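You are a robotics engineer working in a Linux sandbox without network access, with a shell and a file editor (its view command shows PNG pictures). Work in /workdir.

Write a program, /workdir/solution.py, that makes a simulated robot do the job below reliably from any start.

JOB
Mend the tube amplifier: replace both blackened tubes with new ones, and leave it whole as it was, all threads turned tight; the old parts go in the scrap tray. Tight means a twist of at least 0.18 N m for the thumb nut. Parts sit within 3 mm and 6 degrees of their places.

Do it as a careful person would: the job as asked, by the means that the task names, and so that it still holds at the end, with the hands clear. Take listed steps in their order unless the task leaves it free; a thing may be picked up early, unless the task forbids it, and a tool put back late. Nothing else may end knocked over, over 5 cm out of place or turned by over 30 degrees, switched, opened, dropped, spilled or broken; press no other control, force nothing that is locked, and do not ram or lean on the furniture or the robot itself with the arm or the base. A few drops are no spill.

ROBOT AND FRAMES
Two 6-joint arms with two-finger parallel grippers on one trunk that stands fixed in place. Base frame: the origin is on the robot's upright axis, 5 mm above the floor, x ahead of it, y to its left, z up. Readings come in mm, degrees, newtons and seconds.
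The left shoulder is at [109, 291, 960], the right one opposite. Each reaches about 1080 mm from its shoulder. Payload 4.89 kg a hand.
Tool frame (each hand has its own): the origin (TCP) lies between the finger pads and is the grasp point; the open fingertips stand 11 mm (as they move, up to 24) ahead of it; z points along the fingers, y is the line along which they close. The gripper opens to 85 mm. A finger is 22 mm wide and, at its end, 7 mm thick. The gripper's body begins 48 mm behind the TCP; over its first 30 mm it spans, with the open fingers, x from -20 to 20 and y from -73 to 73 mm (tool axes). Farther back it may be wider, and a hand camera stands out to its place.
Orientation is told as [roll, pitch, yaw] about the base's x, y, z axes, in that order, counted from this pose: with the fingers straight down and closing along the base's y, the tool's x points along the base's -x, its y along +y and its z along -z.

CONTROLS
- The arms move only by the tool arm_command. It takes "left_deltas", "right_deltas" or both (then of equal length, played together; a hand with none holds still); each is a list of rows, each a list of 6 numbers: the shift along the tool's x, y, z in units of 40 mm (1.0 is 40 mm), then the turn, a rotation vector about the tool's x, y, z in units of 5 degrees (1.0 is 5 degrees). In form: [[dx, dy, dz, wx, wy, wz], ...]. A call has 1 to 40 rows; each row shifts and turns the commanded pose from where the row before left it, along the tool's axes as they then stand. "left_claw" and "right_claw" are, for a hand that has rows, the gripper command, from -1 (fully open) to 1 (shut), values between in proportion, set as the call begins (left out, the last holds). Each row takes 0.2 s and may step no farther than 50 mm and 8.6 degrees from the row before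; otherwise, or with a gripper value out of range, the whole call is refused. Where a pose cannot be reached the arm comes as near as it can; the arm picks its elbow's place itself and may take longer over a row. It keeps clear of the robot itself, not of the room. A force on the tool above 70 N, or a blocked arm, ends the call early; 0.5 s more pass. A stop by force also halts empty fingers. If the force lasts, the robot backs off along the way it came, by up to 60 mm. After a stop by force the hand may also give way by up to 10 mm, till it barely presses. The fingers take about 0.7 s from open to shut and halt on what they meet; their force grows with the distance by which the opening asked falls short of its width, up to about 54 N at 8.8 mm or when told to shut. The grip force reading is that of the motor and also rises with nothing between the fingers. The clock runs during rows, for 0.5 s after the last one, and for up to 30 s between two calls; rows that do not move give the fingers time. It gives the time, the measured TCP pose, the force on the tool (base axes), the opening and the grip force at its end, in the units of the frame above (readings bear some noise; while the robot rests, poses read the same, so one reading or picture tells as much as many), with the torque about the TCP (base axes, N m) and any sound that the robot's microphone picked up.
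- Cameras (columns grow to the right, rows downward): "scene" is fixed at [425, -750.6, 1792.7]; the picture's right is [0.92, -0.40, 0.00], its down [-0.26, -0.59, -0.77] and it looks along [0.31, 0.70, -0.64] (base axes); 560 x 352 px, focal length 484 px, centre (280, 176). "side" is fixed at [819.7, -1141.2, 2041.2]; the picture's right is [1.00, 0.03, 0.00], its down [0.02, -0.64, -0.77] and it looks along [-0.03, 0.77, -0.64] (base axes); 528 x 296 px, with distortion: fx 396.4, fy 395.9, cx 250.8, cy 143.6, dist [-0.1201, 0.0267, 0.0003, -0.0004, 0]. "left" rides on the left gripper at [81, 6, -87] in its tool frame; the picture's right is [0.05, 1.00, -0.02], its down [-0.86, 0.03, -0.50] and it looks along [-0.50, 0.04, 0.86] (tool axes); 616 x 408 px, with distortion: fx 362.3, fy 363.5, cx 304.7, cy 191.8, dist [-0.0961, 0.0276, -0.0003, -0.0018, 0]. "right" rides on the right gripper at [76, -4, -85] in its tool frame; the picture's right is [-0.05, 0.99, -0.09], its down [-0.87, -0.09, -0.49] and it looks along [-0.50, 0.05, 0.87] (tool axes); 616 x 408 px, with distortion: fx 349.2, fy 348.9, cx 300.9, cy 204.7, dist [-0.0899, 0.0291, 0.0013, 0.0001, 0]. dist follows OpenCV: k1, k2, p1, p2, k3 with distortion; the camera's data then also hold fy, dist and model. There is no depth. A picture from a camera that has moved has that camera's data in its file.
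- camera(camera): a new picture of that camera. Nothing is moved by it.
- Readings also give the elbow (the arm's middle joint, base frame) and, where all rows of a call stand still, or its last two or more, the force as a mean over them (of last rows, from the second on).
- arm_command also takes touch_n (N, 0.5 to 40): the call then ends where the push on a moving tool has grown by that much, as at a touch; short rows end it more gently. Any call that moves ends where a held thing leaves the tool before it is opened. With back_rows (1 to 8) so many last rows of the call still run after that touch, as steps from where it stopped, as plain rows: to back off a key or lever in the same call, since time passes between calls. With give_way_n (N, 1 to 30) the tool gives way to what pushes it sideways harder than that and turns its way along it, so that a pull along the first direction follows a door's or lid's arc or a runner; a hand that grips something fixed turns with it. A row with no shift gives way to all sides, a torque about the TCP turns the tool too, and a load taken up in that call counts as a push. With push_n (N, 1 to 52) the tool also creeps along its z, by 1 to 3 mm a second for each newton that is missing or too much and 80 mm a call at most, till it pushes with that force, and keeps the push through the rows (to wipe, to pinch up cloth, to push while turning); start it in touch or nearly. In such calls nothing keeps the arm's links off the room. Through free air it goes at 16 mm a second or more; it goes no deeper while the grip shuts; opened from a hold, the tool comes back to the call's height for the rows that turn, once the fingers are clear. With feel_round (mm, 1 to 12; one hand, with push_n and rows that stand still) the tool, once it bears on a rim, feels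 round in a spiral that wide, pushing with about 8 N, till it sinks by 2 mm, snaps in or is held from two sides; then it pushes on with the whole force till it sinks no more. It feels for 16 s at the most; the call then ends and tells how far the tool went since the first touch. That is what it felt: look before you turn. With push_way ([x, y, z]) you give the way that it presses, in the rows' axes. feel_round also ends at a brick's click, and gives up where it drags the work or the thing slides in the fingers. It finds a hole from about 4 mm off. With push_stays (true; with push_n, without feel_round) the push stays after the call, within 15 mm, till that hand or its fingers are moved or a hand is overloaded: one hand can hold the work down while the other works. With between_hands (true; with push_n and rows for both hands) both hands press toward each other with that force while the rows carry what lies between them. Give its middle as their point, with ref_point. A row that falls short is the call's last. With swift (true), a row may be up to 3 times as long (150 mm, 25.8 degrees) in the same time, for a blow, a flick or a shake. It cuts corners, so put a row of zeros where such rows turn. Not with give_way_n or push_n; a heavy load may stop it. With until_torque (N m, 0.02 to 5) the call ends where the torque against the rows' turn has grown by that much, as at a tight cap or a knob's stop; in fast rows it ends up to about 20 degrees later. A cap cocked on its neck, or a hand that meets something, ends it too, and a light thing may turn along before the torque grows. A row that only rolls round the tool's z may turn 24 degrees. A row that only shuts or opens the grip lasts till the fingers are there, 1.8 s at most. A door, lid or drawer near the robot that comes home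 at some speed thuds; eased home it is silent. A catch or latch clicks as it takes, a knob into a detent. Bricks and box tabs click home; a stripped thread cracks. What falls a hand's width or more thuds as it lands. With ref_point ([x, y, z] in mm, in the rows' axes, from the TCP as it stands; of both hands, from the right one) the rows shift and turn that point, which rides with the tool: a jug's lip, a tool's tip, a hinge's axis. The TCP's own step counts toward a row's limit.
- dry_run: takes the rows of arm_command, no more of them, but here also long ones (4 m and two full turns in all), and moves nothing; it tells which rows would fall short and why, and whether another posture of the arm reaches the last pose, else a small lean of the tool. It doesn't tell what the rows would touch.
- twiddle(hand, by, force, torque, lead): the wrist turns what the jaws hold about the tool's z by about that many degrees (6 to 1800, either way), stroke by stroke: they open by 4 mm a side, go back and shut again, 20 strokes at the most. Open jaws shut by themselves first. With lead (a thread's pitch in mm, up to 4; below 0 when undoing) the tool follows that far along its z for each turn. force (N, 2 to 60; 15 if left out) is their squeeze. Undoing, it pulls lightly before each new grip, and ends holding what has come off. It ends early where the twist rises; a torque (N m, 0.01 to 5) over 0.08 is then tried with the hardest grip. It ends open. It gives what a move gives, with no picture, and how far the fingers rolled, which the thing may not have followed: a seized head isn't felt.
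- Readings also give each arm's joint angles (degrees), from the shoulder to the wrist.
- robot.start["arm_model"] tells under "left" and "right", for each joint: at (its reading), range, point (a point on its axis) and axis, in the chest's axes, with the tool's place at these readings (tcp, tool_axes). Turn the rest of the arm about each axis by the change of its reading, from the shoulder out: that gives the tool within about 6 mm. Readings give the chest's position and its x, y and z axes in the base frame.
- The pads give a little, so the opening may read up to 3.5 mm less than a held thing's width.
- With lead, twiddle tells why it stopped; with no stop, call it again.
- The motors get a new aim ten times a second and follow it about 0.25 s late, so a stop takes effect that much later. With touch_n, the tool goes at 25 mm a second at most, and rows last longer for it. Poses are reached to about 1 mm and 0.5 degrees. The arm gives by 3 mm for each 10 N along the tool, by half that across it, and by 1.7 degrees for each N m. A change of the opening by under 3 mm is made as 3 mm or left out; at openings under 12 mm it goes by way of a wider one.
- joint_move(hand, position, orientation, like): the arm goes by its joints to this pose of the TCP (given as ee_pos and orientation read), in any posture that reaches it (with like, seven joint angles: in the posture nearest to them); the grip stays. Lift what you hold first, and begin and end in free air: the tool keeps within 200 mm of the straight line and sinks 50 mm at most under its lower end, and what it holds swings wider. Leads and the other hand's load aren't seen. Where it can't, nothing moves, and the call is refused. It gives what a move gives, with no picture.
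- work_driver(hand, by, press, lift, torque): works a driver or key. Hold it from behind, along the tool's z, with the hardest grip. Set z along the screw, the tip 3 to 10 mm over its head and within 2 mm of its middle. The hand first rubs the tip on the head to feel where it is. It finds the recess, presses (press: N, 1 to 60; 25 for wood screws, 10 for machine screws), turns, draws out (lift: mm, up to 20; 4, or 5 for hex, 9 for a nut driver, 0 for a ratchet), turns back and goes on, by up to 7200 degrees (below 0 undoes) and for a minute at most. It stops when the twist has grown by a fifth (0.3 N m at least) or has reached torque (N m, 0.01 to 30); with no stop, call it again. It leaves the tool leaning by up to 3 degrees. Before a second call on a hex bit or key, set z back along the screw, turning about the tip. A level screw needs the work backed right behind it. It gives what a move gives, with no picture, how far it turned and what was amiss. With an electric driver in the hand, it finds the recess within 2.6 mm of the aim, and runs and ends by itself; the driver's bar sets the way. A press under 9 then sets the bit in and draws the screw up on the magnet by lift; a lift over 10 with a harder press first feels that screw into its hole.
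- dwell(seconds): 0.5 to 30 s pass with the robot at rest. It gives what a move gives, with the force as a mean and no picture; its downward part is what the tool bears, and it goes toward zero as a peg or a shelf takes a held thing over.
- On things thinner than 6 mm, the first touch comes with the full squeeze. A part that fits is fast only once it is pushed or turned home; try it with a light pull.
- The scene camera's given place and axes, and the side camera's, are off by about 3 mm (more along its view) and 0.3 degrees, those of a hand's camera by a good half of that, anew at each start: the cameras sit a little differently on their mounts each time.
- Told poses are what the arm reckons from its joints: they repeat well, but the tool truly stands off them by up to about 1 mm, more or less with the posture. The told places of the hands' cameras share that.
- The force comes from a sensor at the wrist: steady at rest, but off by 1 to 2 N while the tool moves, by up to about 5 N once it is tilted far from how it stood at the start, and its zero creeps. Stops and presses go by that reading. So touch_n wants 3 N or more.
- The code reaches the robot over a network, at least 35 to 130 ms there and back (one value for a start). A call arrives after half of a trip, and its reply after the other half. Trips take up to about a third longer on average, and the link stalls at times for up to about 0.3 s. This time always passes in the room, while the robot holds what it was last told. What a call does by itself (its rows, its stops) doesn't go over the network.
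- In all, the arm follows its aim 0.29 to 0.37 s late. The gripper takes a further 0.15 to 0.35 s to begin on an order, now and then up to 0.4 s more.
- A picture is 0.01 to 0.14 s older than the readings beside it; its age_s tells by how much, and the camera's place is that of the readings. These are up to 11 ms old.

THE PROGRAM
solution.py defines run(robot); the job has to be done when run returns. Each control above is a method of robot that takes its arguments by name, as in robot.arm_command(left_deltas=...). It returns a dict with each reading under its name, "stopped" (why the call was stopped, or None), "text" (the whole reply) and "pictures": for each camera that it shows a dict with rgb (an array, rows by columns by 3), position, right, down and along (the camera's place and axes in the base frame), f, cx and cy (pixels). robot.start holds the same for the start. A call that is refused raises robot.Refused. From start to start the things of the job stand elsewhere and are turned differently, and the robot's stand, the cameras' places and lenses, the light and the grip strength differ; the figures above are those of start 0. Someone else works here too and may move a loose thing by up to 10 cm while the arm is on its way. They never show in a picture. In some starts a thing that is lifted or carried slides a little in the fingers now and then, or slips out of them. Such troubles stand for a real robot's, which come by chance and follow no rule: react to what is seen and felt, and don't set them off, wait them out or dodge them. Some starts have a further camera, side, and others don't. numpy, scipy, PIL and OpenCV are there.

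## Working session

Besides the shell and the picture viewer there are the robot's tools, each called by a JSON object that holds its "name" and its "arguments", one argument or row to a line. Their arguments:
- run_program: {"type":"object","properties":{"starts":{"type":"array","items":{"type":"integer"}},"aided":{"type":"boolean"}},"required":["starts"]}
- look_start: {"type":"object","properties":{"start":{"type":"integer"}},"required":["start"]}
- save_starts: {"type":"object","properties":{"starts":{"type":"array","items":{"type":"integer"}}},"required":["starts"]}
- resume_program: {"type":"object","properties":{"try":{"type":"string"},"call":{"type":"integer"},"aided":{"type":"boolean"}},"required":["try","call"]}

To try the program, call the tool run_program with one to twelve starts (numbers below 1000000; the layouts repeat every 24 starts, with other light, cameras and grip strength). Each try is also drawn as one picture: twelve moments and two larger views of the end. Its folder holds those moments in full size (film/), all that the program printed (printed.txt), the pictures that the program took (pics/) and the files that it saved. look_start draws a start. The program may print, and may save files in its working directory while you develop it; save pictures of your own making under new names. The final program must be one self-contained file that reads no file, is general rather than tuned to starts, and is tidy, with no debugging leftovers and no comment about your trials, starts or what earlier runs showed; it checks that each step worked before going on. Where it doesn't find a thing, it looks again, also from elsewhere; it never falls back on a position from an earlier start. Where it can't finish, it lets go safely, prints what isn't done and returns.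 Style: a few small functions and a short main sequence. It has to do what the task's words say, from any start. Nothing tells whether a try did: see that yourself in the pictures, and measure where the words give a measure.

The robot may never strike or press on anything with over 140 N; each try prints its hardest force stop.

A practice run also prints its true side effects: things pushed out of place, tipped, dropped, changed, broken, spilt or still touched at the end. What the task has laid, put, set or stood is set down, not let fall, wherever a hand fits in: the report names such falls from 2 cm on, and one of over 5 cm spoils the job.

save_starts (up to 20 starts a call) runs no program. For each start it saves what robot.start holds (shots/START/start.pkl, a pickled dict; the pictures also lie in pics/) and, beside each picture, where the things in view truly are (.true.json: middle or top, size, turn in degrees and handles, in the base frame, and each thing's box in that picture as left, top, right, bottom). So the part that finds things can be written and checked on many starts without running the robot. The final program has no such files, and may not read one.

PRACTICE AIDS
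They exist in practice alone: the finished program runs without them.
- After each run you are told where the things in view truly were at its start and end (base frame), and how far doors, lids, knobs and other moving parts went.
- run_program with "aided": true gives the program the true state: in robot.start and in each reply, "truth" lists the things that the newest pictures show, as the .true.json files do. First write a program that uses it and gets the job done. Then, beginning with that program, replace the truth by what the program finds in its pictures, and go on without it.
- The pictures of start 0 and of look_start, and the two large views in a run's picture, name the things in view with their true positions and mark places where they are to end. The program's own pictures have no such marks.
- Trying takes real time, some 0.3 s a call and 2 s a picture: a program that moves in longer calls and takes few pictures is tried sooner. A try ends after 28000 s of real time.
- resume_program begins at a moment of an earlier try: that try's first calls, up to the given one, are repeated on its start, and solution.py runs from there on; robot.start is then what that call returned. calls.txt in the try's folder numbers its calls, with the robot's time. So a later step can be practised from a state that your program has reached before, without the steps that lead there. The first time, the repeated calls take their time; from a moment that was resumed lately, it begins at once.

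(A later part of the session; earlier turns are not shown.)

View /workdir/v/a.png

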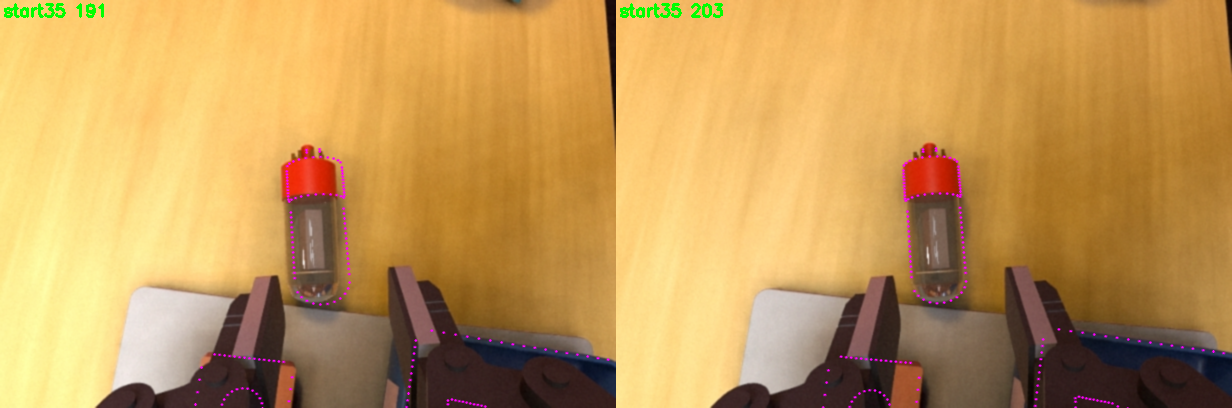

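```bash
cd /workdir && wc -l src/* && cat build.py
```

```text
   94 src/a_geo.py
   96 src/b_arm.py
  206 src/c_pic.py
  167 src/d_hand.py
  365 src/e_parts.py
  233 src/f_bench.py
  130 src/g_moves.py
   80 src/z_main.py
 1371 total
#!/usr/bin/env python3
# build.py            -> clean solution.py
# build.py dbg [stop] [run_dir step] -> with debug tail (resume state embedded)
import sys,glob,base64,zlib,re
src=''.join(open(f).read() for f in sorted(glob.glob('/workdir/src/*.py')))
a=sys.argv[1:]
if a:
    stop=int(a[1]) if len(a)>1 else 99; st=''
    if len(a)>2:
        st=base64.b64encode(zlib.compress(open(f'/workdir/runs/{a[2]}/state_{a[3]}.pkl','rb').read())).decode()
        print([l for l in open(f'/workdir/runs/{a[2]}/log.txt') if l.startswith(f'==== STEP {a[3]} ')])
    src+=open('/workdir/dbg.py').read()+f'_STOP={stop}\n_STATE={st!r}\n'
    if len(a)>4: src+=open(a[4]).read()
open('/workdir/solution.py','w').write(src); compile(src,'s','exec'); print(len(src.split('\n')),'lines',len(src))
```

```bash
cd /workdir && cat src/a_geo.py src/b_arm.py src/c_pic.py
```

```text
"""Mend the tube amplifier: open it, swap both blackened tubes and close it again.

Lengths are in mm and angles in degrees.  A pose is a 4 x 4 matrix in the base frame.
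"""
from contextlib import suppress
from functools import lru_cache
from itertools import product
from operator import itemgetter

import cv2
import numpy as np
from scipy import ndimage
from scipy.optimize import least_squares
from scipy.spatial.transform import Rotation

X, Y, Z = np.eye(3)


class Trouble(Exception):
    """A step did not work out."""


# ---------------------------------------------------------------- geometry

def unit(v):
    return v / np.linalg.norm(v, axis=-1, keepdims=True)


def shift(x=0.0, y=0.0, z=0.0):
    pose = np.eye(4)
    pose[:3, 3] = x, y, z
    return pose


def turn(axis, angle):
    pose = np.eye(4)
    pose[:3, :3] = cv2.Rodrigues(np.radians(angle) * np.asarray(axis, float))[0]
    return pose


def frame(origin, y, z):
    """The pose at origin with this z axis, and its y axis as near to y as can be."""
    z = unit(z)
    x = unit(np.cross(y, z))
    pose = shift(*origin)
    pose[:3, :3] = np.column_stack([x, np.cross(z, x), z])
    return pose


def level(x, y, z, yaw=0.0):
    return shift(x, y, z) @ turn(Z, yaw)


def inv(pose):
    return np.linalg.inv(pose)


def at(pose, points=(0.0, 0.0, 0.0)):
    """Points of a pose's frame in the base frame; without points, its origin."""
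    return np.asarray(points, float) @ pose[:3, :3].T + pose[:3, 3]


def bearing(v):
    return np.degrees(np.arctan2(v[1], v[0]))


def apart(a, b):
    return np.linalg.norm(at(a) - at(b))


def nudged(pose, step):
    """The pose after a shift (step[:3]) and a turn (step[3:6]) along its own axes."""
    return pose @ shift(*step[:3]) @ turn(step[3:6], 1.0)


def step_between(a, b):
    change = inv(a) @ b
    return np.r_[at(change), Rotation.from_matrix(change[:3, :3]).as_rotvec(degrees=True)]


def straight(start, end, stride):
    """Poses from start to end that lie at most stride and 7 degrees apart."""
    step = step_between(start, end)
    count = int(max(np.linalg.norm(step[:3]) / stride, np.linalg.norm(step[3:]) / 7)) + 1
    return [nudged(start, step * (i + 1) / count) for i in range(count)]


def lattice(*ticks):
    return np.array(list(product(*ticks)), float)


FINGERS_DOWN = turn(Y, 180)

first = itemgetter(0)

# ---------------------------------------------------------------- arm model

ARM_BASE = np.array([60.0, 420.0, 960.0])     # of the left arm; the right one mirrors it
ARM_LENGTH, WRIST_ASIDE, WRIST_LINK, HAND_LENGTH = 815.0, 134.0, 100.0, 242.2
ROLL_LIMIT = 171.0
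MIRROR = {"left": np.eye(4), "right": np.diag([1.0, -1.0, 1.0, 1.0])}


def posture_of(side, pose):
    """A tool pose as (swing of the arm, wrist's reach, wrist's height, pitch, side lean, roll)."""
    pose = MIRROR[side] @ pose @ MIRROR[side]
    wrist = at(pose, [0, 0, -HAND_LENGTH]) - ARM_BASE
    swing = bearing(wrist) + np.degrees(np.arcsin(min(1.0, WRIST_ASIDE / np.hypot(*wrist[:2]))))
    back = turn(Z, -swing)
    local, wrist = back @ pose, at(back, wrist)
    pitch, lean = np.arctan2(local[0, 2], -local[2, 2]), np.arcsin(np.clip(local[1, 2], -1, 1))
    roll = np.arctan2(-local[1, 0], local[1, 1])
    return np.array([swing, wrist[0] - WRIST_LINK * np.cos(pitch), wrist[2] - WRIST_LINK * np.sin(pitch),
                     *np.degrees([pitch, lean, roll])])


def wrist_of(posture):
    swing, reach, height, pitch = posture[:4]
    return level(*ARM_BASE, swing) @ shift(reach, -WRIST_ASIDE, height) @ turn(Y, -pitch)


def pose_of(side, posture):
    hand = wrist_of(posture) @ shift(WRIST_LINK) @ turn(X, posture[4]) @ turn(Z, posture[5])
    return MIRROR[side] @ hand @ FINGERS_DOWN @ shift(z=HAND_LENGTH) @ MIRROR[side]


def reaches(side, pose):
    swing, reach, height, pitch, lean, roll = posture_of(side, pose)
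    return (250 < np.hypot(reach, height) < ARM_LENGTH and -50 < pitch < 66 and abs(lean) < 62
            and abs(roll) < ROLL_LIMIT)


def fingertip(width):
    """How far the fingertips stand ahead of the TCP at this opening."""
    return np.sqrt(57.5 ** 2 - (width / 2 - 5.5) ** 2) - 33.2


def beads(start, end, radius, count):
    """A row of balls (x, y, z, radius)."""
    return np.linspace([*start, radius], [*end, radius], count)


def placed(pose, balls):
    return np.column_stack([at(pose, balls[:, :3]), balls[:, 3]])


PALM = np.vstack([beads((0, 0, -105), (0, 0, -262), 43, 7), beads((50, 0, -120), (88, 0, -104), 25, 3),
                  beads((0, -45, -75), (0, 45, -75), 21, 6)])


@lru_cache(maxsize=None)
def finger_balls(width):
    """Balls that fill the fingers and their links at this opening, in the tool frame."""
    tip, pad, rows = fingertip(width), width / 2, []
    for x, y in product((-1, 0, 1), (-1, 1)):
        rows += [beads((7.8 * x, y * (pad + 3.4), tip - 3), (7.8 * x, y * (pad + 3.4), tip - 35), 3.4, 7),
                 beads((5 * x, y * (pad + 9), tip - 9), (5 * x, y * (pad + 10.5), tip - 38), 3.7, 6),
                 beads((6 * x, y * (pad + 12), tip - 45), (6 * x, y * (pad + 19), tip - 48), 7.5, 2),
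                 beads((12 * x, y * (pad + 8), tip - 45), (12 * x, y * 14, -75), 7.5, 4),
                 beads((6 * x, y * (pad + 25), tip - 51), (3 * x, y * 62, -76), 8, 4)]
    return np.vstack(rows)


def arm_balls(side, posture):
    """Balls round the wrist and the end of the forearm, with a margin, in the base frame."""
    wrist = wrist_of(posture)
    links = np.vstack([beads((0, 0, 0), (100, 0, 0), 62, 4), beads((0, 0, 0), (0, 135, 0), 63, 5)])
    slope = np.degrees(np.arctan2(posture[2], posture[1])
                       - np.arccos(min(1.0, np.hypot(*posture[1:3]) / ARM_LENGTH)))
    forearm = wrist @ turn(Y, posture[3] - slope)
    return placed(MIRROR[side], np.vstack([placed(wrist, links),
                                           placed(forearm, beads((25, 127, 0), (-245, 127, 0), 61, 9))]))


def block(pose, low, high, radius=0.0):
    """A solid: the box between two corners in a pose's frame, grown by a radius."""
    low, high = np.array(low, float), np.array(high, float)
    return inv(pose @ shift(*(low + high) / 2)), (high - low) / 2, radius


def gaps(points, solids):
    """How far each point lies from the nearest solid."""
    intos, halves, radii = map(np.array, zip(*solids))
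    beyond = np.abs(points @ intos[:, :3, :3].transpose(0, 2, 1) + intos[:, None, :3, 3]) - halves[:, None]
    outside = np.linalg.norm(np.maximum(beyond, 0), axis=2) + np.minimum(beyond.max(axis=2), 0)
    return (outside - radii[:, None]).min(axis=0)


def clearance(balls, solids):
    return (gaps(balls[:, :3], solids) - balls[:, 3]).min()


# ---------------------------------------------------------------- pictures

class Picture:
    """A camera's picture with the geometry to measure in it."""

    def __init__(self, shot):
        self.rgb = cv2.GaussianBlur(np.asarray(shot["rgb"], np.float32), (0, 0), 0.7)
        self.pose = frame(shot["position"], np.array(shot["down"]), np.array(shot["along"]))
        self.focal, self.centre = np.array([shot["f"], shot.get("fy", shot["f"])]), [shot["cx"], shot["cy"]]
        self.dist = shot.get("dist", np.zeros(5))

    def pixels(self, points):
        local = at(inv(self.pose), points)
        depth = np.maximum(local[..., 2], 1.0)
        x, y = local[..., 0] / depth, local[..., 1] / depth
        k1, k2, p1, p2, k3 = self.dist
        r2 = np.minimum(x * x + y * y, 2.0)
        radial = 1 + r2 * (k1 + r2 * (k2 + r2 * k3)) + np.clip(2 * (p1 * y + p2 * x), -0.1, 0.1)
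        return np.stack([x * radial + p2 * r2, y * radial + p1 * r2], axis=-1) * self.focal + self.centre

    def pitch(self, point):
        """The size of a pixel at a point."""
        return np.linalg.norm(point - at(self.pose)) / self.focal[0]

    def sample(self, pixels):
        """The colours at these pixels; NaN where nothing is seen."""
        places = [pixels[..., 1], pixels[..., 0]]
        return np.stack([ndimage.map_coordinates(self.rgb[..., c], places, order=1, cval=np.nan)
                         for c in range(3)], axis=-1)

    def colours(self, points):
        return self.sample(self.pixels(points))

    def plan(self, centre, span, cell):
        """The points of a level square grid round centre, and the colours seen at them."""
        ticks = np.arange(-round(span / cell), round(span / cell) + 1) * cell
        grid = np.stack(np.meshgrid(ticks, ticks, [0.0], indexing="ij"), axis=-1)[:, :, 0] + centre
        return grid, self.colours(grid)

    def blot(self, balls):
        """Leave out what these balls cover."""
        for ball, pixel in zip(balls, self.pixels(balls[:, :3])):
            if np.abs(pixel).max() < 2000:
                radius = int((ball[3] + 1.5) / self.pitch(ball[:3]))
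                cv2.circle(self.rgb, pixel.astype(int).tolist(), radius, [np.nan] * 3, -1)


def triangulate(pictures, sightings):
    """The point where the lines of sight meet; sightings holds a point on each of them."""
    eyes = np.array([at(picture.pose) for picture in pictures])
    across = [np.eye(3) - np.outer(ray, ray) for ray in unit(sightings - eyes)]
    return np.linalg.solve(sum(across), sum(a @ eye for a, eye in zip(across, eyes)))


def darkness(rgb):
    return -np.log(np.clip(rgb.mean(axis=-1), 60, 170))


def blueness(rgb):
    return np.log((rgb[..., 2] + 15) / (rgb[..., :2].mean(axis=-1) + 15))


def redness(rgb):
    return np.log((rgb[..., 0] + 20) / (rgb[..., 1] + 20))


def blur(values, sigma):
    """A Gaussian mean that leaves out NaN."""
    known = np.isfinite(values)
    total, weight = (cv2.GaussianBlur(a.astype(np.float32), (0, 0), sigma) for a in (np.nan_to_num(values), known))
    return np.where(known, total / np.maximum(weight, 1e-6), np.nan)


def spots(picture, centre, span, radius, feature, count):
    """The places at centre's height where a patch of this radius stands out most by a feature."""
    grid, rgb = picture.plan(centre, span, radius / 6)
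    excess = np.nan_to_num(blur(feature(rgb), 3.2) - blur(feature(rgb), 7.0))
    peaks = (excess == ndimage.maximum_filter(excess, 11)) & (excess > 0.03)
    return grid[peaks][np.argsort(-excess[peaks])[:count]]


def contrast(picture, values, bodies, margin):
    """How clearly the silhouette of some convex bodies stands out in a picture's values from a margin round it."""
    outlines = [picture.pixels(body) for body in bodies]
    rim, corners = int(margin / picture.pitch(bodies[0][0])) + 2, np.vstack(outlines)
    low, high = np.clip([corners.min(axis=0) - rim - 1, corners.max(axis=0) + rim + 2], 0, values.shape[::-1]).astype(int)
    share = min(1.0, np.prod(high - low) / np.prod(np.ptp(corners, axis=0) + 2 * rim))
    if share < 0.3:
        return 0.0
    values = values[low[1]:high[1], low[0]:high[0]]
    inside = np.zeros(values.shape, np.uint8)
    for outline in outlines:
        cv2.fillConvexPoly(inside, cv2.convexHull(((outline - low) * 16).astype(np.int32)), 1, shift=4)
    around = cv2.dilate(inside, np.ones((2 * rim + 1,) * 2, np.uint8)) - inside
    means, spreads = np.transpose([np.ravel(cv2.meanStdDev(values, mask=mask)) for mask in (inside, around)])
    return share * around.any() * max(0.0, means[0] - means[1]) / np.sqrt(spreads @ spreads + 0.02)


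def climb(merit, pose, stride, angle):
    """Improve a level pose by ever smaller shifts and turns: (merit, pose)."""
    best, steps = merit(pose), np.diag([stride] * 3 + [angle] * 3)[[0, 1, 5]]
    for size in (1, 0.5, 0.25, 0.12):
        before = None
        while best != before:
            before = best
            for step in np.vstack([steps, -steps]) * size:
                best, pose = max((best, pose), (merit(nudged(pose, step)), nudged(pose, step)), key=first)
    return best, pose


# ---------------------------------------------------------------- outlines

# An outline is an array of short strokes (n x 2 points) that lie along a thing's edges.

def line(start, end, count):
    points = np.linspace(start, end, count + 1)
    return np.stack([points[:-1], points[1:]], axis=1)


def circle(radius, z=0.0, y=0.0, count=24):
    angles, radius = line(0, 2 * np.pi, count), radius / np.cos(np.pi / count)
    return np.stack([radius * np.cos(angles), radius * np.sin(angles) + y, np.full_like(angles, z)], axis=-1)


def rectangle(width, length, corner=4.0):
    x, y = width / 2, length / 2
    half = np.vstack([line((x, corner - y, 0), (x, y - corner, 0), int(length / 6)),
                      line((corner - x, y, 0), (x - corner, y, 0), int(width / 3))])
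    return np.vstack([half, -half])


def near_half(eye, rim):
    return rim[unit(rim.mean(axis=1)[:, :2]) @ eye[:2] > 0.15 * np.hypot(*eye[:2])]


def flanks(eye, radius, low, high, count, y=0.0):
    """The sides of an upright cylinder as seen from a point."""
    x = radius * min(0.9, radius / np.hypot(eye[0], eye[1] - y))
    side = line((x, np.sqrt(radius ** 2 - x ** 2), low), (x, np.sqrt(radius ** 2 - x ** 2), high), count)
    return at(level(0, y, 0, bearing(eye - y * Y)), np.vstack([side, side * [1, -1, 1]]))


def sweep(picture, outline_from, pose, span, turns=(0,)):
    """The level shift (up to span) and the turn that lay an outline best on a picture's edges: (merit, pose).

    outline_from(eye) gives the outline in its own frame as it is seen from a point.
    """
    eye, centre = at(picture.pose), at(pose)
    cell = max(picture.pitch(centre), span / 130)
    poses = [shift(*centre) @ turn(Z, angle) @ shift(*-centre) @ pose for angle in turns]
    rays = [at(p, outline_from(at(inv(p), eye))) - eye for p in poses]
    flats = [(eye - centre + ray * (centre - eye)[2] / ray[..., 2:])[..., :2] / cell for ray in rays]
    rim, reach = min(400, int(np.abs(np.vstack(flats)).max()) + 1), int(span / cell)
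    slopes = np.gradient(np.sqrt(picture.plan(centre, (rim + reach) * cell, cell)[1]), axis=(0, 1))
    edges = np.array([np.linalg.norm(slopes[1] * np.cos(a) - slopes[0] * np.sin(a), axis=-1)
                      for a in np.radians(range(0, 180, 15))], np.float32)
    edges = ndimage.gaussian_filter(np.sqrt(np.minimum(np.nan_to_num(edges), 1.2)), (0, 0.8, 0.8))
    edges -= 0.7 * edges.mean(axis=0)
    found = []
    for turned, flat in zip(poses, flats):
        ways = np.round(bearing((flat[:, 1] - flat[:, 0]).T) / 15).astype(int) % 12
        cells = np.clip(np.round(flat.mean(axis=1)).astype(int) + rim, 0, 2 * rim)
        merit = sum(edges[way, i:i + 2 * reach + 1, j:j + 2 * reach + 1] for way, (i, j) in zip(ways, cells))
        best = np.array(np.unravel_index(merit.argmax(), merit.shape))
        found.append((merit.max() / len(flat), shift(*(best - reach) * cell) @ turned))
    return max(found, key=first)


def nearest_edges(picture, outline, reach):
    """For each stroke the best edge within reach: its pixel, its normal and a weight, NaN where it is not in view."""
    ends = picture.pixels(outline)
    middles, normals = ends.mean(axis=1), unit((ends[:, 1] - ends[:, 0])[:, ::-1] * [1, -1] + 1e-9)
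    span = max(2.5, reach / picture.pitch(outline.mean(axis=(0, 1))))
    offsets = np.arange(-int(4 * span) - 4, int(4 * span) + 5) / 4
    light = picture.sample(middles[:, None] + offsets[:, None] * normals[:, None]) ** 2
    tones = light / (light.mean(axis=1, keepdims=True) + 100) ** 0.75 / 4
    strength = ndimage.gaussian_filter1d(np.linalg.norm(tones[:, 8:] - tones[:, :-8], axis=-1), 1.5, axis=1)
    peaks = (strength[:, 1:-1] > strength[:, :-2]) & (strength[:, 1:-1] >= strength[:, 2:])
    merit = peaks * np.sqrt(strength[:, 1:-1]) * np.exp(-0.7 * (offsets[5:-5] / span) ** 2)
    pixels = middles + offsets[5:-5][merit.argmax(axis=1), None] * normals
    return pixels, normals, np.clip((merit.max(axis=1) - 0.45) / 0.7, 0, 1)


def fit(pictures, outline_from, pose, give, reaches=(2.5, 2.0, 1.2, 0.8), in_view=0.7):
    """Fit a pose to the edges in the pictures: (share of the outline that lies on edges, pose).

    give tells how far the pose may be off along and about each of its axes, in_view how much of it should show.
    """
    start, values = pose, np.zeros(6)
    for reach in reaches:
        outlines = [outline_from(at(inv(pose), at(picture.pose))) for picture in pictures]
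        pixels, normals, weights = map(np.concatenate, zip(*(
            nearest_edges(picture, at(pose, outline), reach) for picture, outline in zip(pictures, outlines))))

        def misses(v):
            drawn = [picture.pixels(at(nudged(start, v * give), outline.mean(axis=1)))
                     for picture, outline in zip(pictures, outlines)]
            return ((np.vstack(drawn) - pixels) * normals).sum(axis=1)

        values = least_squares(lambda v: np.r_[misses(v) * np.nan_to_num(weights), np.tile(v, 16) / 2], values,
                               loss="cauchy", f_scale=reach).x
        pose = nudged(start, values * give)
    hits = (np.abs(misses(values)) < 1.3) * np.nan_to_num(weights)
    return hits.sum() / max(np.isfinite(weights).sum(), in_view * len(weights)), pose
```

```bash
cd /workdir && cat src/d_hand.py src/g_moves.py src/z_main.py
```

```text
# ---------------------------------------------------------------- one hand

STILL = np.zeros(6)
OPEN, HARDEST = 85.0, 15.0                # the widest opening, and the squeeze that gives the hardest grip
REST = level(470, 400, 1150) @ FINGERS_DOWN
SIGHT = np.array([-0.40, 0.0, 0.92])      # the camera's line of sight past the fingers
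OPEN_PADS = np.vstack([line(*edge) * [1, k, 1] for k in (-1, 1) for edge in (
    ((-10.8, 42.65, -20), (-10.8, 42.65, 4), 10), ((-6, 42.65, 10.8), (6, 42.65, 10.8), 10),
    ((11, 43, 7.7), (11, 48, 7.7), 8), ((11, 49.15, 1), (11, 49.15, 6.5), 5))])


class Hand:
    """One arm with its gripper and camera, its latest readings and the part that it holds."""

    def __init__(self, robot, side):
        self.robot, self.side, self.base = robot, side, at(MIRROR[side], ARM_BASE)
        self.part, self.taken_from, self.hold = None, None, None      # hold is the tool's pose in the frame of the part
        self.read(robot.start)
        picture = Picture(robot.start["pictures"][side])
        self.told_mount = inv(self.pose) @ picture.pose
        self.mount, self.mount_share = self.told_mount, 0.6
        self.calibrate(picture)

    def read(self, reply):
        side = self.side
        roll, pitch, yaw = reply[side + "_orientation"]
        self.pose = level(*reply[side + "_ee_pos"], yaw) @ turn(Y, pitch) @ turn(X, roll) @ FINGERS_DOWN
        self.force, self.twist = np.array(reply[side + "_wrist_force"]), reply[side + "_wrist_torque"][2]
        self.width, self.stopped = reply[side + "_width"], reply["stopped"] or ""

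    def call(self, control, **arguments):
        try:
            self.read(control(**arguments))
        except self.robot.Refused as refusal:
            raise Trouble(refusal) from refusal

    def play(self, steps, width=None, **feeling):
        """Run steps (mm and degrees along the tool's axes). A stop that was not felt for is trouble."""
        rows = (np.reshape(steps, (-1, 6)) / [40, 40, 40, 5, 5, 5]).tolist()
        claw = {} if width is None else {self.side + "_claw": float(np.clip(1 - 2 * width / OPEN, -1, 1))}
        for start in range(0, len(rows), 40):
            self.call(self.robot.arm_command, **{self.side + "_deltas": rows[start:start + 40]}, **claw, **feeling)
            if self.stopped and not feeling:
                raise Trouble(self.stopped)
            if self.stopped:
                break

    def grip(self, width):
        self.play([STILL], width)

    def follow(self, poses, **options):
        self.play([step_between(a, b) for a, b in zip([self.pose, *poses], poses)] + [STILL], **options)

    def move(self, goal, stride=30.0, **options):
        """Go straight to a pose, by at most stride a row."""
        self.follow([self.eased(pose) for pose in straight(self.pose, goal, stride)], **options)

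    def settle(self, goal):
        """Go to a pose and take out what is left between the tool and it."""
        for _ in range(3):
            if np.abs(step_between(self.pose, self.eased(goal))).max() > 0.35:
                self.move(goal, 15)

    def rise(self, height, stride=20.0, **feeling):
        self.move(shift(z=height) @ self.pose, stride, **feeling)

    def lower(self, goal, beyond):
        """Go down to a pose, and on by up to beyond, till something is touched: the height left over the pose."""
        near = shift(z=min(5, self.over(goal))) @ goal
        self.follow([self.eased(pose) for pose in straight(self.pose, near, 5) + straight(near, shift(z=-beyond) @ goal, 1.5)],
                    touch_n=4)
        return self.over(goal)

    def over(self, pose):
        return self.pose[2, 3] - pose[2, 3]

    def press(self, force, **feeling):
        self.play([STILL] * 10, push_n=force, push_way=(-self.pose[2, :3]).tolist(), **feeling)

    def relax(self, idle):
        """Back off till the upward force reads as it does when idle."""
        for _ in range(6):
            if self.force[2] > idle + 3:
                self.rise((self.force[2] - idle) * 0.3, 4)

    def is_anchored(self):
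        """Whether what is held stands a light pull; if not, it is lifted a little."""
        self.rise(6, 0.8, touch_n=5)
        return bool(self.stopped)

    def spin(self, angle, pace=23.0, pitch=0.0, **feeling):
        """Roll clockwise about the fingers, by pace a row, along a thread of this pitch."""
        count = max(1, int(np.ceil(abs(angle) / pace)))
        self.play([np.array([0, 0, pitch / 360, 0, 0, 1]) * angle / count] * count, **feeling)

    def roll(self):
        """How far the wrist stands clockwise from the middle of its range."""
        return -MIRROR[self.side][1, 1] * posture_of(self.side, self.pose)[5]

    def eased(self, pose, pivot=20 * Z, most=45):
        """The pose, leaned away from the arm's base about a point of the tool as little as it takes to reach it."""
        axis = unit(np.cross(at(pose, pivot) - self.base, Z)) @ pose[:3, :3]
        leaned = (pose @ shift(*pivot) @ turn(axis, angle) @ shift(*-pivot) for angle in range(most))
        return next((option for option in leaned if reaches(self.side, option)), pose)

    def balls(self, pose, width):
        load = [placed(inv(self.hold), self.part.balls)] if self.part else []
        return np.vstack([placed(pose, np.vstack([PALM, finger_balls(width), *load])),
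                          arm_balls(self.side, posture_of(self.side, pose))])

    def comfort(self, pose, width, solids):
        """How well the hand can come down to a pose among the solids: 0 at best, minus infinity if it cannot."""
        if not reaches(self.side, self.eased(pose, most=5)):
            return -np.inf
        balls, gap = self.balls(pose, width), np.inf
        for height in (0, 12, 24):
            gap = min(gap, clearance(placed(shift(z=height), balls), solids))
            if gap < -0.5:
                return -np.inf
        strain = ((posture_of(self.side, pose)[3:] / (60, 58, 180)) ** 4).sum()
        return -10 / (gap + 0.7) - 5 * (not reaches(self.side, pose)) - strain

    def route(self, goal, lifts):
        """Poses that lead to the goal, with the wrist raised by lifts after the start and before the end."""
        start, end = posture_of(self.side, self.pose), posture_of(self.side, goal)
        stops, poses = [start, start.copy(), end.copy(), end], []
        for stop, lift in zip(stops[1:3], lifts):
            stop[2] += lift
            stop[1] = min(stop[1], np.sqrt(ARM_LENGTH ** 2 - stop[2] ** 2))
        for a, b in zip(stops, stops[1:]):
            probes = [pose_of(self.side, posture) for posture in np.linspace(a, b, 6)]
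            steps = 5 * np.array([step_between(p, q) for p, q in zip(probes, probes[1:])])
            count = max(np.linalg.norm(steps[:, :3], axis=1).max() / 36, np.linalg.norm(steps[:, 3:], axis=1).max() / 8)
            poses += [pose_of(self.side, posture) for posture in np.linspace(a, b, int(count + 0.999) + 1)[1:]]
        return poses or [goal]

    def travel(self, goal, solids, width=None):
        """Go to a pose by the lowest route that keeps clear of the solids."""
        span = max(self.width, width or 0)
        ends = [(pose, clearance(self.balls(pose, span), solids) - 2) for pose in (self.pose, goal)]
        for lifts in sorted(product((0, 30, 70, 120, 180, 260), repeat=2), key=sum):
            poses = self.route(goal, lifts)
            halves = [nudged(a, step_between(a, b) / 2) for a, b in zip([self.pose, *poses], poses)]
            if all(clearance(self.balls(pose, span), solids) > min(18, *(gap + apart(pose, end) / 20 for end, gap in ends))
                   for pose in halves + poses):
                return self.follow(poses, width=width)
        raise Trouble("there is no clear way for the %s hand" % self.side)

    def calibrate(self, picture):
        """Find how the camera truly sits on the hand from the open fingers in its picture."""
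        picture.pose = self.told_mount
        for depth in (-3, 0, 3):
            pose = sweep(picture, lambda eye: OPEN_PADS, shift(z=depth), 7)[1]
            share, pose = fit([picture], lambda eye: OPEN_PADS, pose, (9, 9, 9, 0, 0, 0.3), (1.5, 1.0, 0.7))
            if share > self.mount_share:
                self.mount, self.mount_share = inv(pose) @ self.told_mount, share

    def look(self):
        picture = Picture(self.robot.camera(camera=self.side)["pictures"][self.side])
        self.pose = picture.pose @ inv(self.told_mount)
        if self.width > OPEN - 0.5 and self.mount_share < 0.9:
            self.calibrate(picture)
        picture.pose = self.pose @ self.mount
        picture.blot(placed(self.pose, finger_balls(self.width)))
        return picture


# ---------------------------------------------------------------- taking and placing

def hover(pose):
    """The pose from which the hand sees what it is about to take, or has let go, at this one."""
    return shift(z=40) @ pose @ shift(z=-35)


def sight(hand, part, span):
    """Check by the hand's camera that a part is within span of where it is believed to be, and note just where."""
    share, pose = part.examine(hand.look(), span)
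    if share > part.least_share:
        part.pose = pose
    return share > part.least_share


def choose(bench, part, places):
    """The plan for a part. If it cannot go straight to a place in a good hold, it is first laid down more handily."""
    merit, *plan = bench.plan(part, places, least=-3)
    if merit < -9 - 20 * part.fitted:
        relay = bench.plan(part, bench.handy_places(part))
        plan = relay[1:] if relay[0] - 6 > merit else plan
    if not plan:
        raise Trouble("neither hand can get at the %s" % part.name)
    return plan


def approach(bench, part, places):
    """Bring a hand over a part, and see that the part is still there: (hand, its pose, hold, place)."""
    part.decoys, misses = [], 0
    if part.mishaps > 1 and not part.fitted:
        bench.locate(part)
    for _ in range(8):
        hand, pose, hold, place = choose(bench, part, places(part))
        if apart(hand.pose, hover(pose @ hold)) < 60 and part.seen_by is hand:
            return hand, pose, hold, place
        bench.travel(hand, hover(pose @ hold), part.size[0] + part.slack)
        part.seen_by = hand if sight(hand, part, 4 if part.fitted else 20) else None
        if not part.seen_by:
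            misses += 1
            part.decoys += [part.pose] * (misses > 1 and not part.fitted)
            if part.fitted and misses % 2:
                bench.measure_chassis()
            else:
                bench.locate(part)
    raise Trouble("the %s is not where it was seen" % part.name)


def take(bench, hand, part, pose, hold):
    """Grip a part and lift it, out of its seat if it sits in one. Beside a low part the fingers feel for the ground."""
    opening, part.seen_by = part.size[0] + part.slack, None
    bench.travel(hand, shift(z=35) @ pose @ hold, opening)
    left = hand.lower(pose @ hold, 20 * part.low)
    if left > (11 if part.low else 5):
        raise Trouble("the fingers meet something on their way to the %s" % part.name)
    felt = shift(z=left + 1.5 + fingertip(part.size[0]) - fingertip(opening) if hand.stopped else 0)
    hand.settle(felt @ pose @ hold)
    part.grip(hand, 7)
    hand.part, hand.taken_from = part, pose if isinstance(part, Tube) else felt @ pose
    hand.hold = inv(hand.taken_from) @ hand.pose
    if part.fitted:
        part.loosen(hand)
        part.fitted = False
    else:
        hand.rise(part.travel if at(pose)[2] - part.size[2] > bench.point(0, 0, -20)[2] else 40, 12)


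def check_hold(hand):
    """See how the part lies in the fingers now; it can have slid and turned between them."""
    part, picture = hand.part, hand.look()
    picture.pose, before = hand.mount, inv(hand.hold)
    slide = at(sweep(picture, part.outline, before, 14)[1])[0] - at(before)[0]
    guesses = [shift(x, 0, 15) @ turn(Y, angle) @ shift(z=-15) @ before for x, angle in product((0, slide), (0, -8, 8))]
    share, pose = max((fit([picture], part.outline, guess, part.play, in_view=0.4) for guess in guesses), key=first)
    if share > 0.9 * part.least_share:
        hand.hold = inv(pose)
    return share > 0.9 * part.least_share


def release(hand):
    """Open the fingers a little and draw them up and away."""
    part, hand.part = hand.part, None
    part.pose, part.seen_by = hand.pose @ inv(hand.hold), None
    hand.grip(part.size[0] + 7)
    hand.rise(40, 15)
    hand.move(hand.pose @ shift(z=-35))


def put(bench, hand, place):
    """Take the held part to a place and leave it there, made fast if the place is its seat."""
    part = hand.part
    home = not isinstance(part, OldTube) and apart(place, bench.chassis.pose @ part.seat) < 1
    height = shift(z=part.travel if home else 40)
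    bench.travel(hand, height @ place @ hand.hold)
    if not check_hold(hand) and home:
        raise Trouble("the %s is not seen in the fingers" % part.name)
    hand.move(height @ place @ hand.hold)
    if home:
        part.fasten(hand, place @ hand.hold)
    elif not -19 < hand.lower(place @ hand.hold, 22) < part.perch:
        raise Trouble("the %s does not come to rest where it should" % part.name)
    part.fitted = home
    release(hand)
    if home:
        part.pose = place
    if not sight(hand, part, 2 if home else 25):
        bench.locate(part)


def bring(bench, part, places):
    """Bring a part to one of the poses that places(part) gives."""
    hand, pose, hold, place = approach(bench, part, places)
    take(bench, hand, part, pose, hold)
    put(bench, hand, place)


def recover(bench):
    """After a mishap, free the hand: set down what it still holds, or look for what it has lost."""
    hand, part = bench.hand, bench.hand.part
    if not part:
        hand.grip(hand.width + 4)
        return hand.rise(45, 15)
    if abs(hand.width - part.size[0]) < 4 and not hand.is_anchored():
        part.fitted = False
        hand.rise(part.travel, 5, touch_n=9)
        place = bench.best_place(hand, part, hand.hold, bench.free_places(part))[1]
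        return put(bench, hand, hand.taken_from if place is None else place)
    release(hand)
    bench.locate(part)


# ---------------------------------------------------------------- the job

def seek_amplifier(bench):
    """Find the amplifier in the first pictures, or else in more of them, taken from high over the bench."""
    pictures = [Picture(shot) for shot in bench.robot.start["pictures"].values()]
    for lookout in ((600, 300, 1200), (560, 600, 1250), (680, 220, 1250)):
        with suppress(Trouble):
            return bench.find_amplifier(pictures)
        for hand in sorted(bench.hands, key=lambda each: each is not bench.hand):
            pose = MIRROR[hand.side] @ shift(*lookout) @ FINGERS_DOWN @ MIRROR[hand.side]
            hand.follow(hand.route(pose, (70, 0)))
            pictures.append(hand.look())
    bench.find_amplifier(pictures[-6:])


def survey(bench):
    """Find all the things of the job, and list the job's steps as (action, part)."""
    seek_amplifier(bench)
    scale = bench.chassis.scale
    covers = [bench.fitted(Nut, y, CAGE_TOP + Nut.SIZE[2]) for y in (STUD_Y, -STUD_Y)]
    covers += [bench.fitted(Cage, 0, CAGE_TOP), bench.fitted(Bar, 0, BAR_TOP)]
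    old = [bench.fitted(OldTube, y, SOCKET_TOP + Tube.BASE) for y in (-SOCKET_Y, SOCKET_Y)]
    new = [NewTube(scale, seat=tube.seat) for tube in old[::-1]]
    bench.look_round([bench.tray, *new], [Stand(scale)])
    return ([(park, part) for part in covers] + [(scrap, tube) for tube in old]
            + [(mount, part) for part in new + covers[::-1]])


def park(bench, part):
    bring(bench, part, bench.free_places)
    return part.pose[2, 2] > 0.9 and not part.fitted


def scrap(bench, tube):
    bench.measure_chassis()
    bring(bench, tube, bench.tray_places)
    bench.locate(bench.tray)
    return bench.tray.contains(tube)


def mount(bench, part):
    bench.measure_chassis()
    bring(bench, part, bench.seats)
    return part.fitted


def work(bench, action, part):
    """Do a step till it has worked, putting things right after a mishap."""
    mishap, part.mishaps = False, 0
    for _ in range(12):
        try:
            if mishap:
                recover(bench)
                mishap = False
            if action(bench, part):
                return
        except Trouble as trouble:
            print("Trying anew, as", trouble)
            mishap, part.mishaps = True, part.mishaps + 1
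    raise Trouble("the %s cannot be brought to its place" % part.name)


def run(robot):
    bench, steps = Bench(robot), []
    try:
        steps = survey(bench)
        while steps:
            work(bench, *steps[0])
            del steps[0]
        print("The amplifier is mended.")
    except Trouble as trouble:
        undone = ", ".join("%s the %s" % (action.__name__, part.name) for action, part in steps)
        print("Giving up, as %s. Not done: %s." % (trouble, undone or "the whole job"))
        with suppress(Trouble):
            recover(bench)
    if bench.chassis and not bench.hand.part:
        with suppress(Trouble):
            bench.rest(bench.hand)
```

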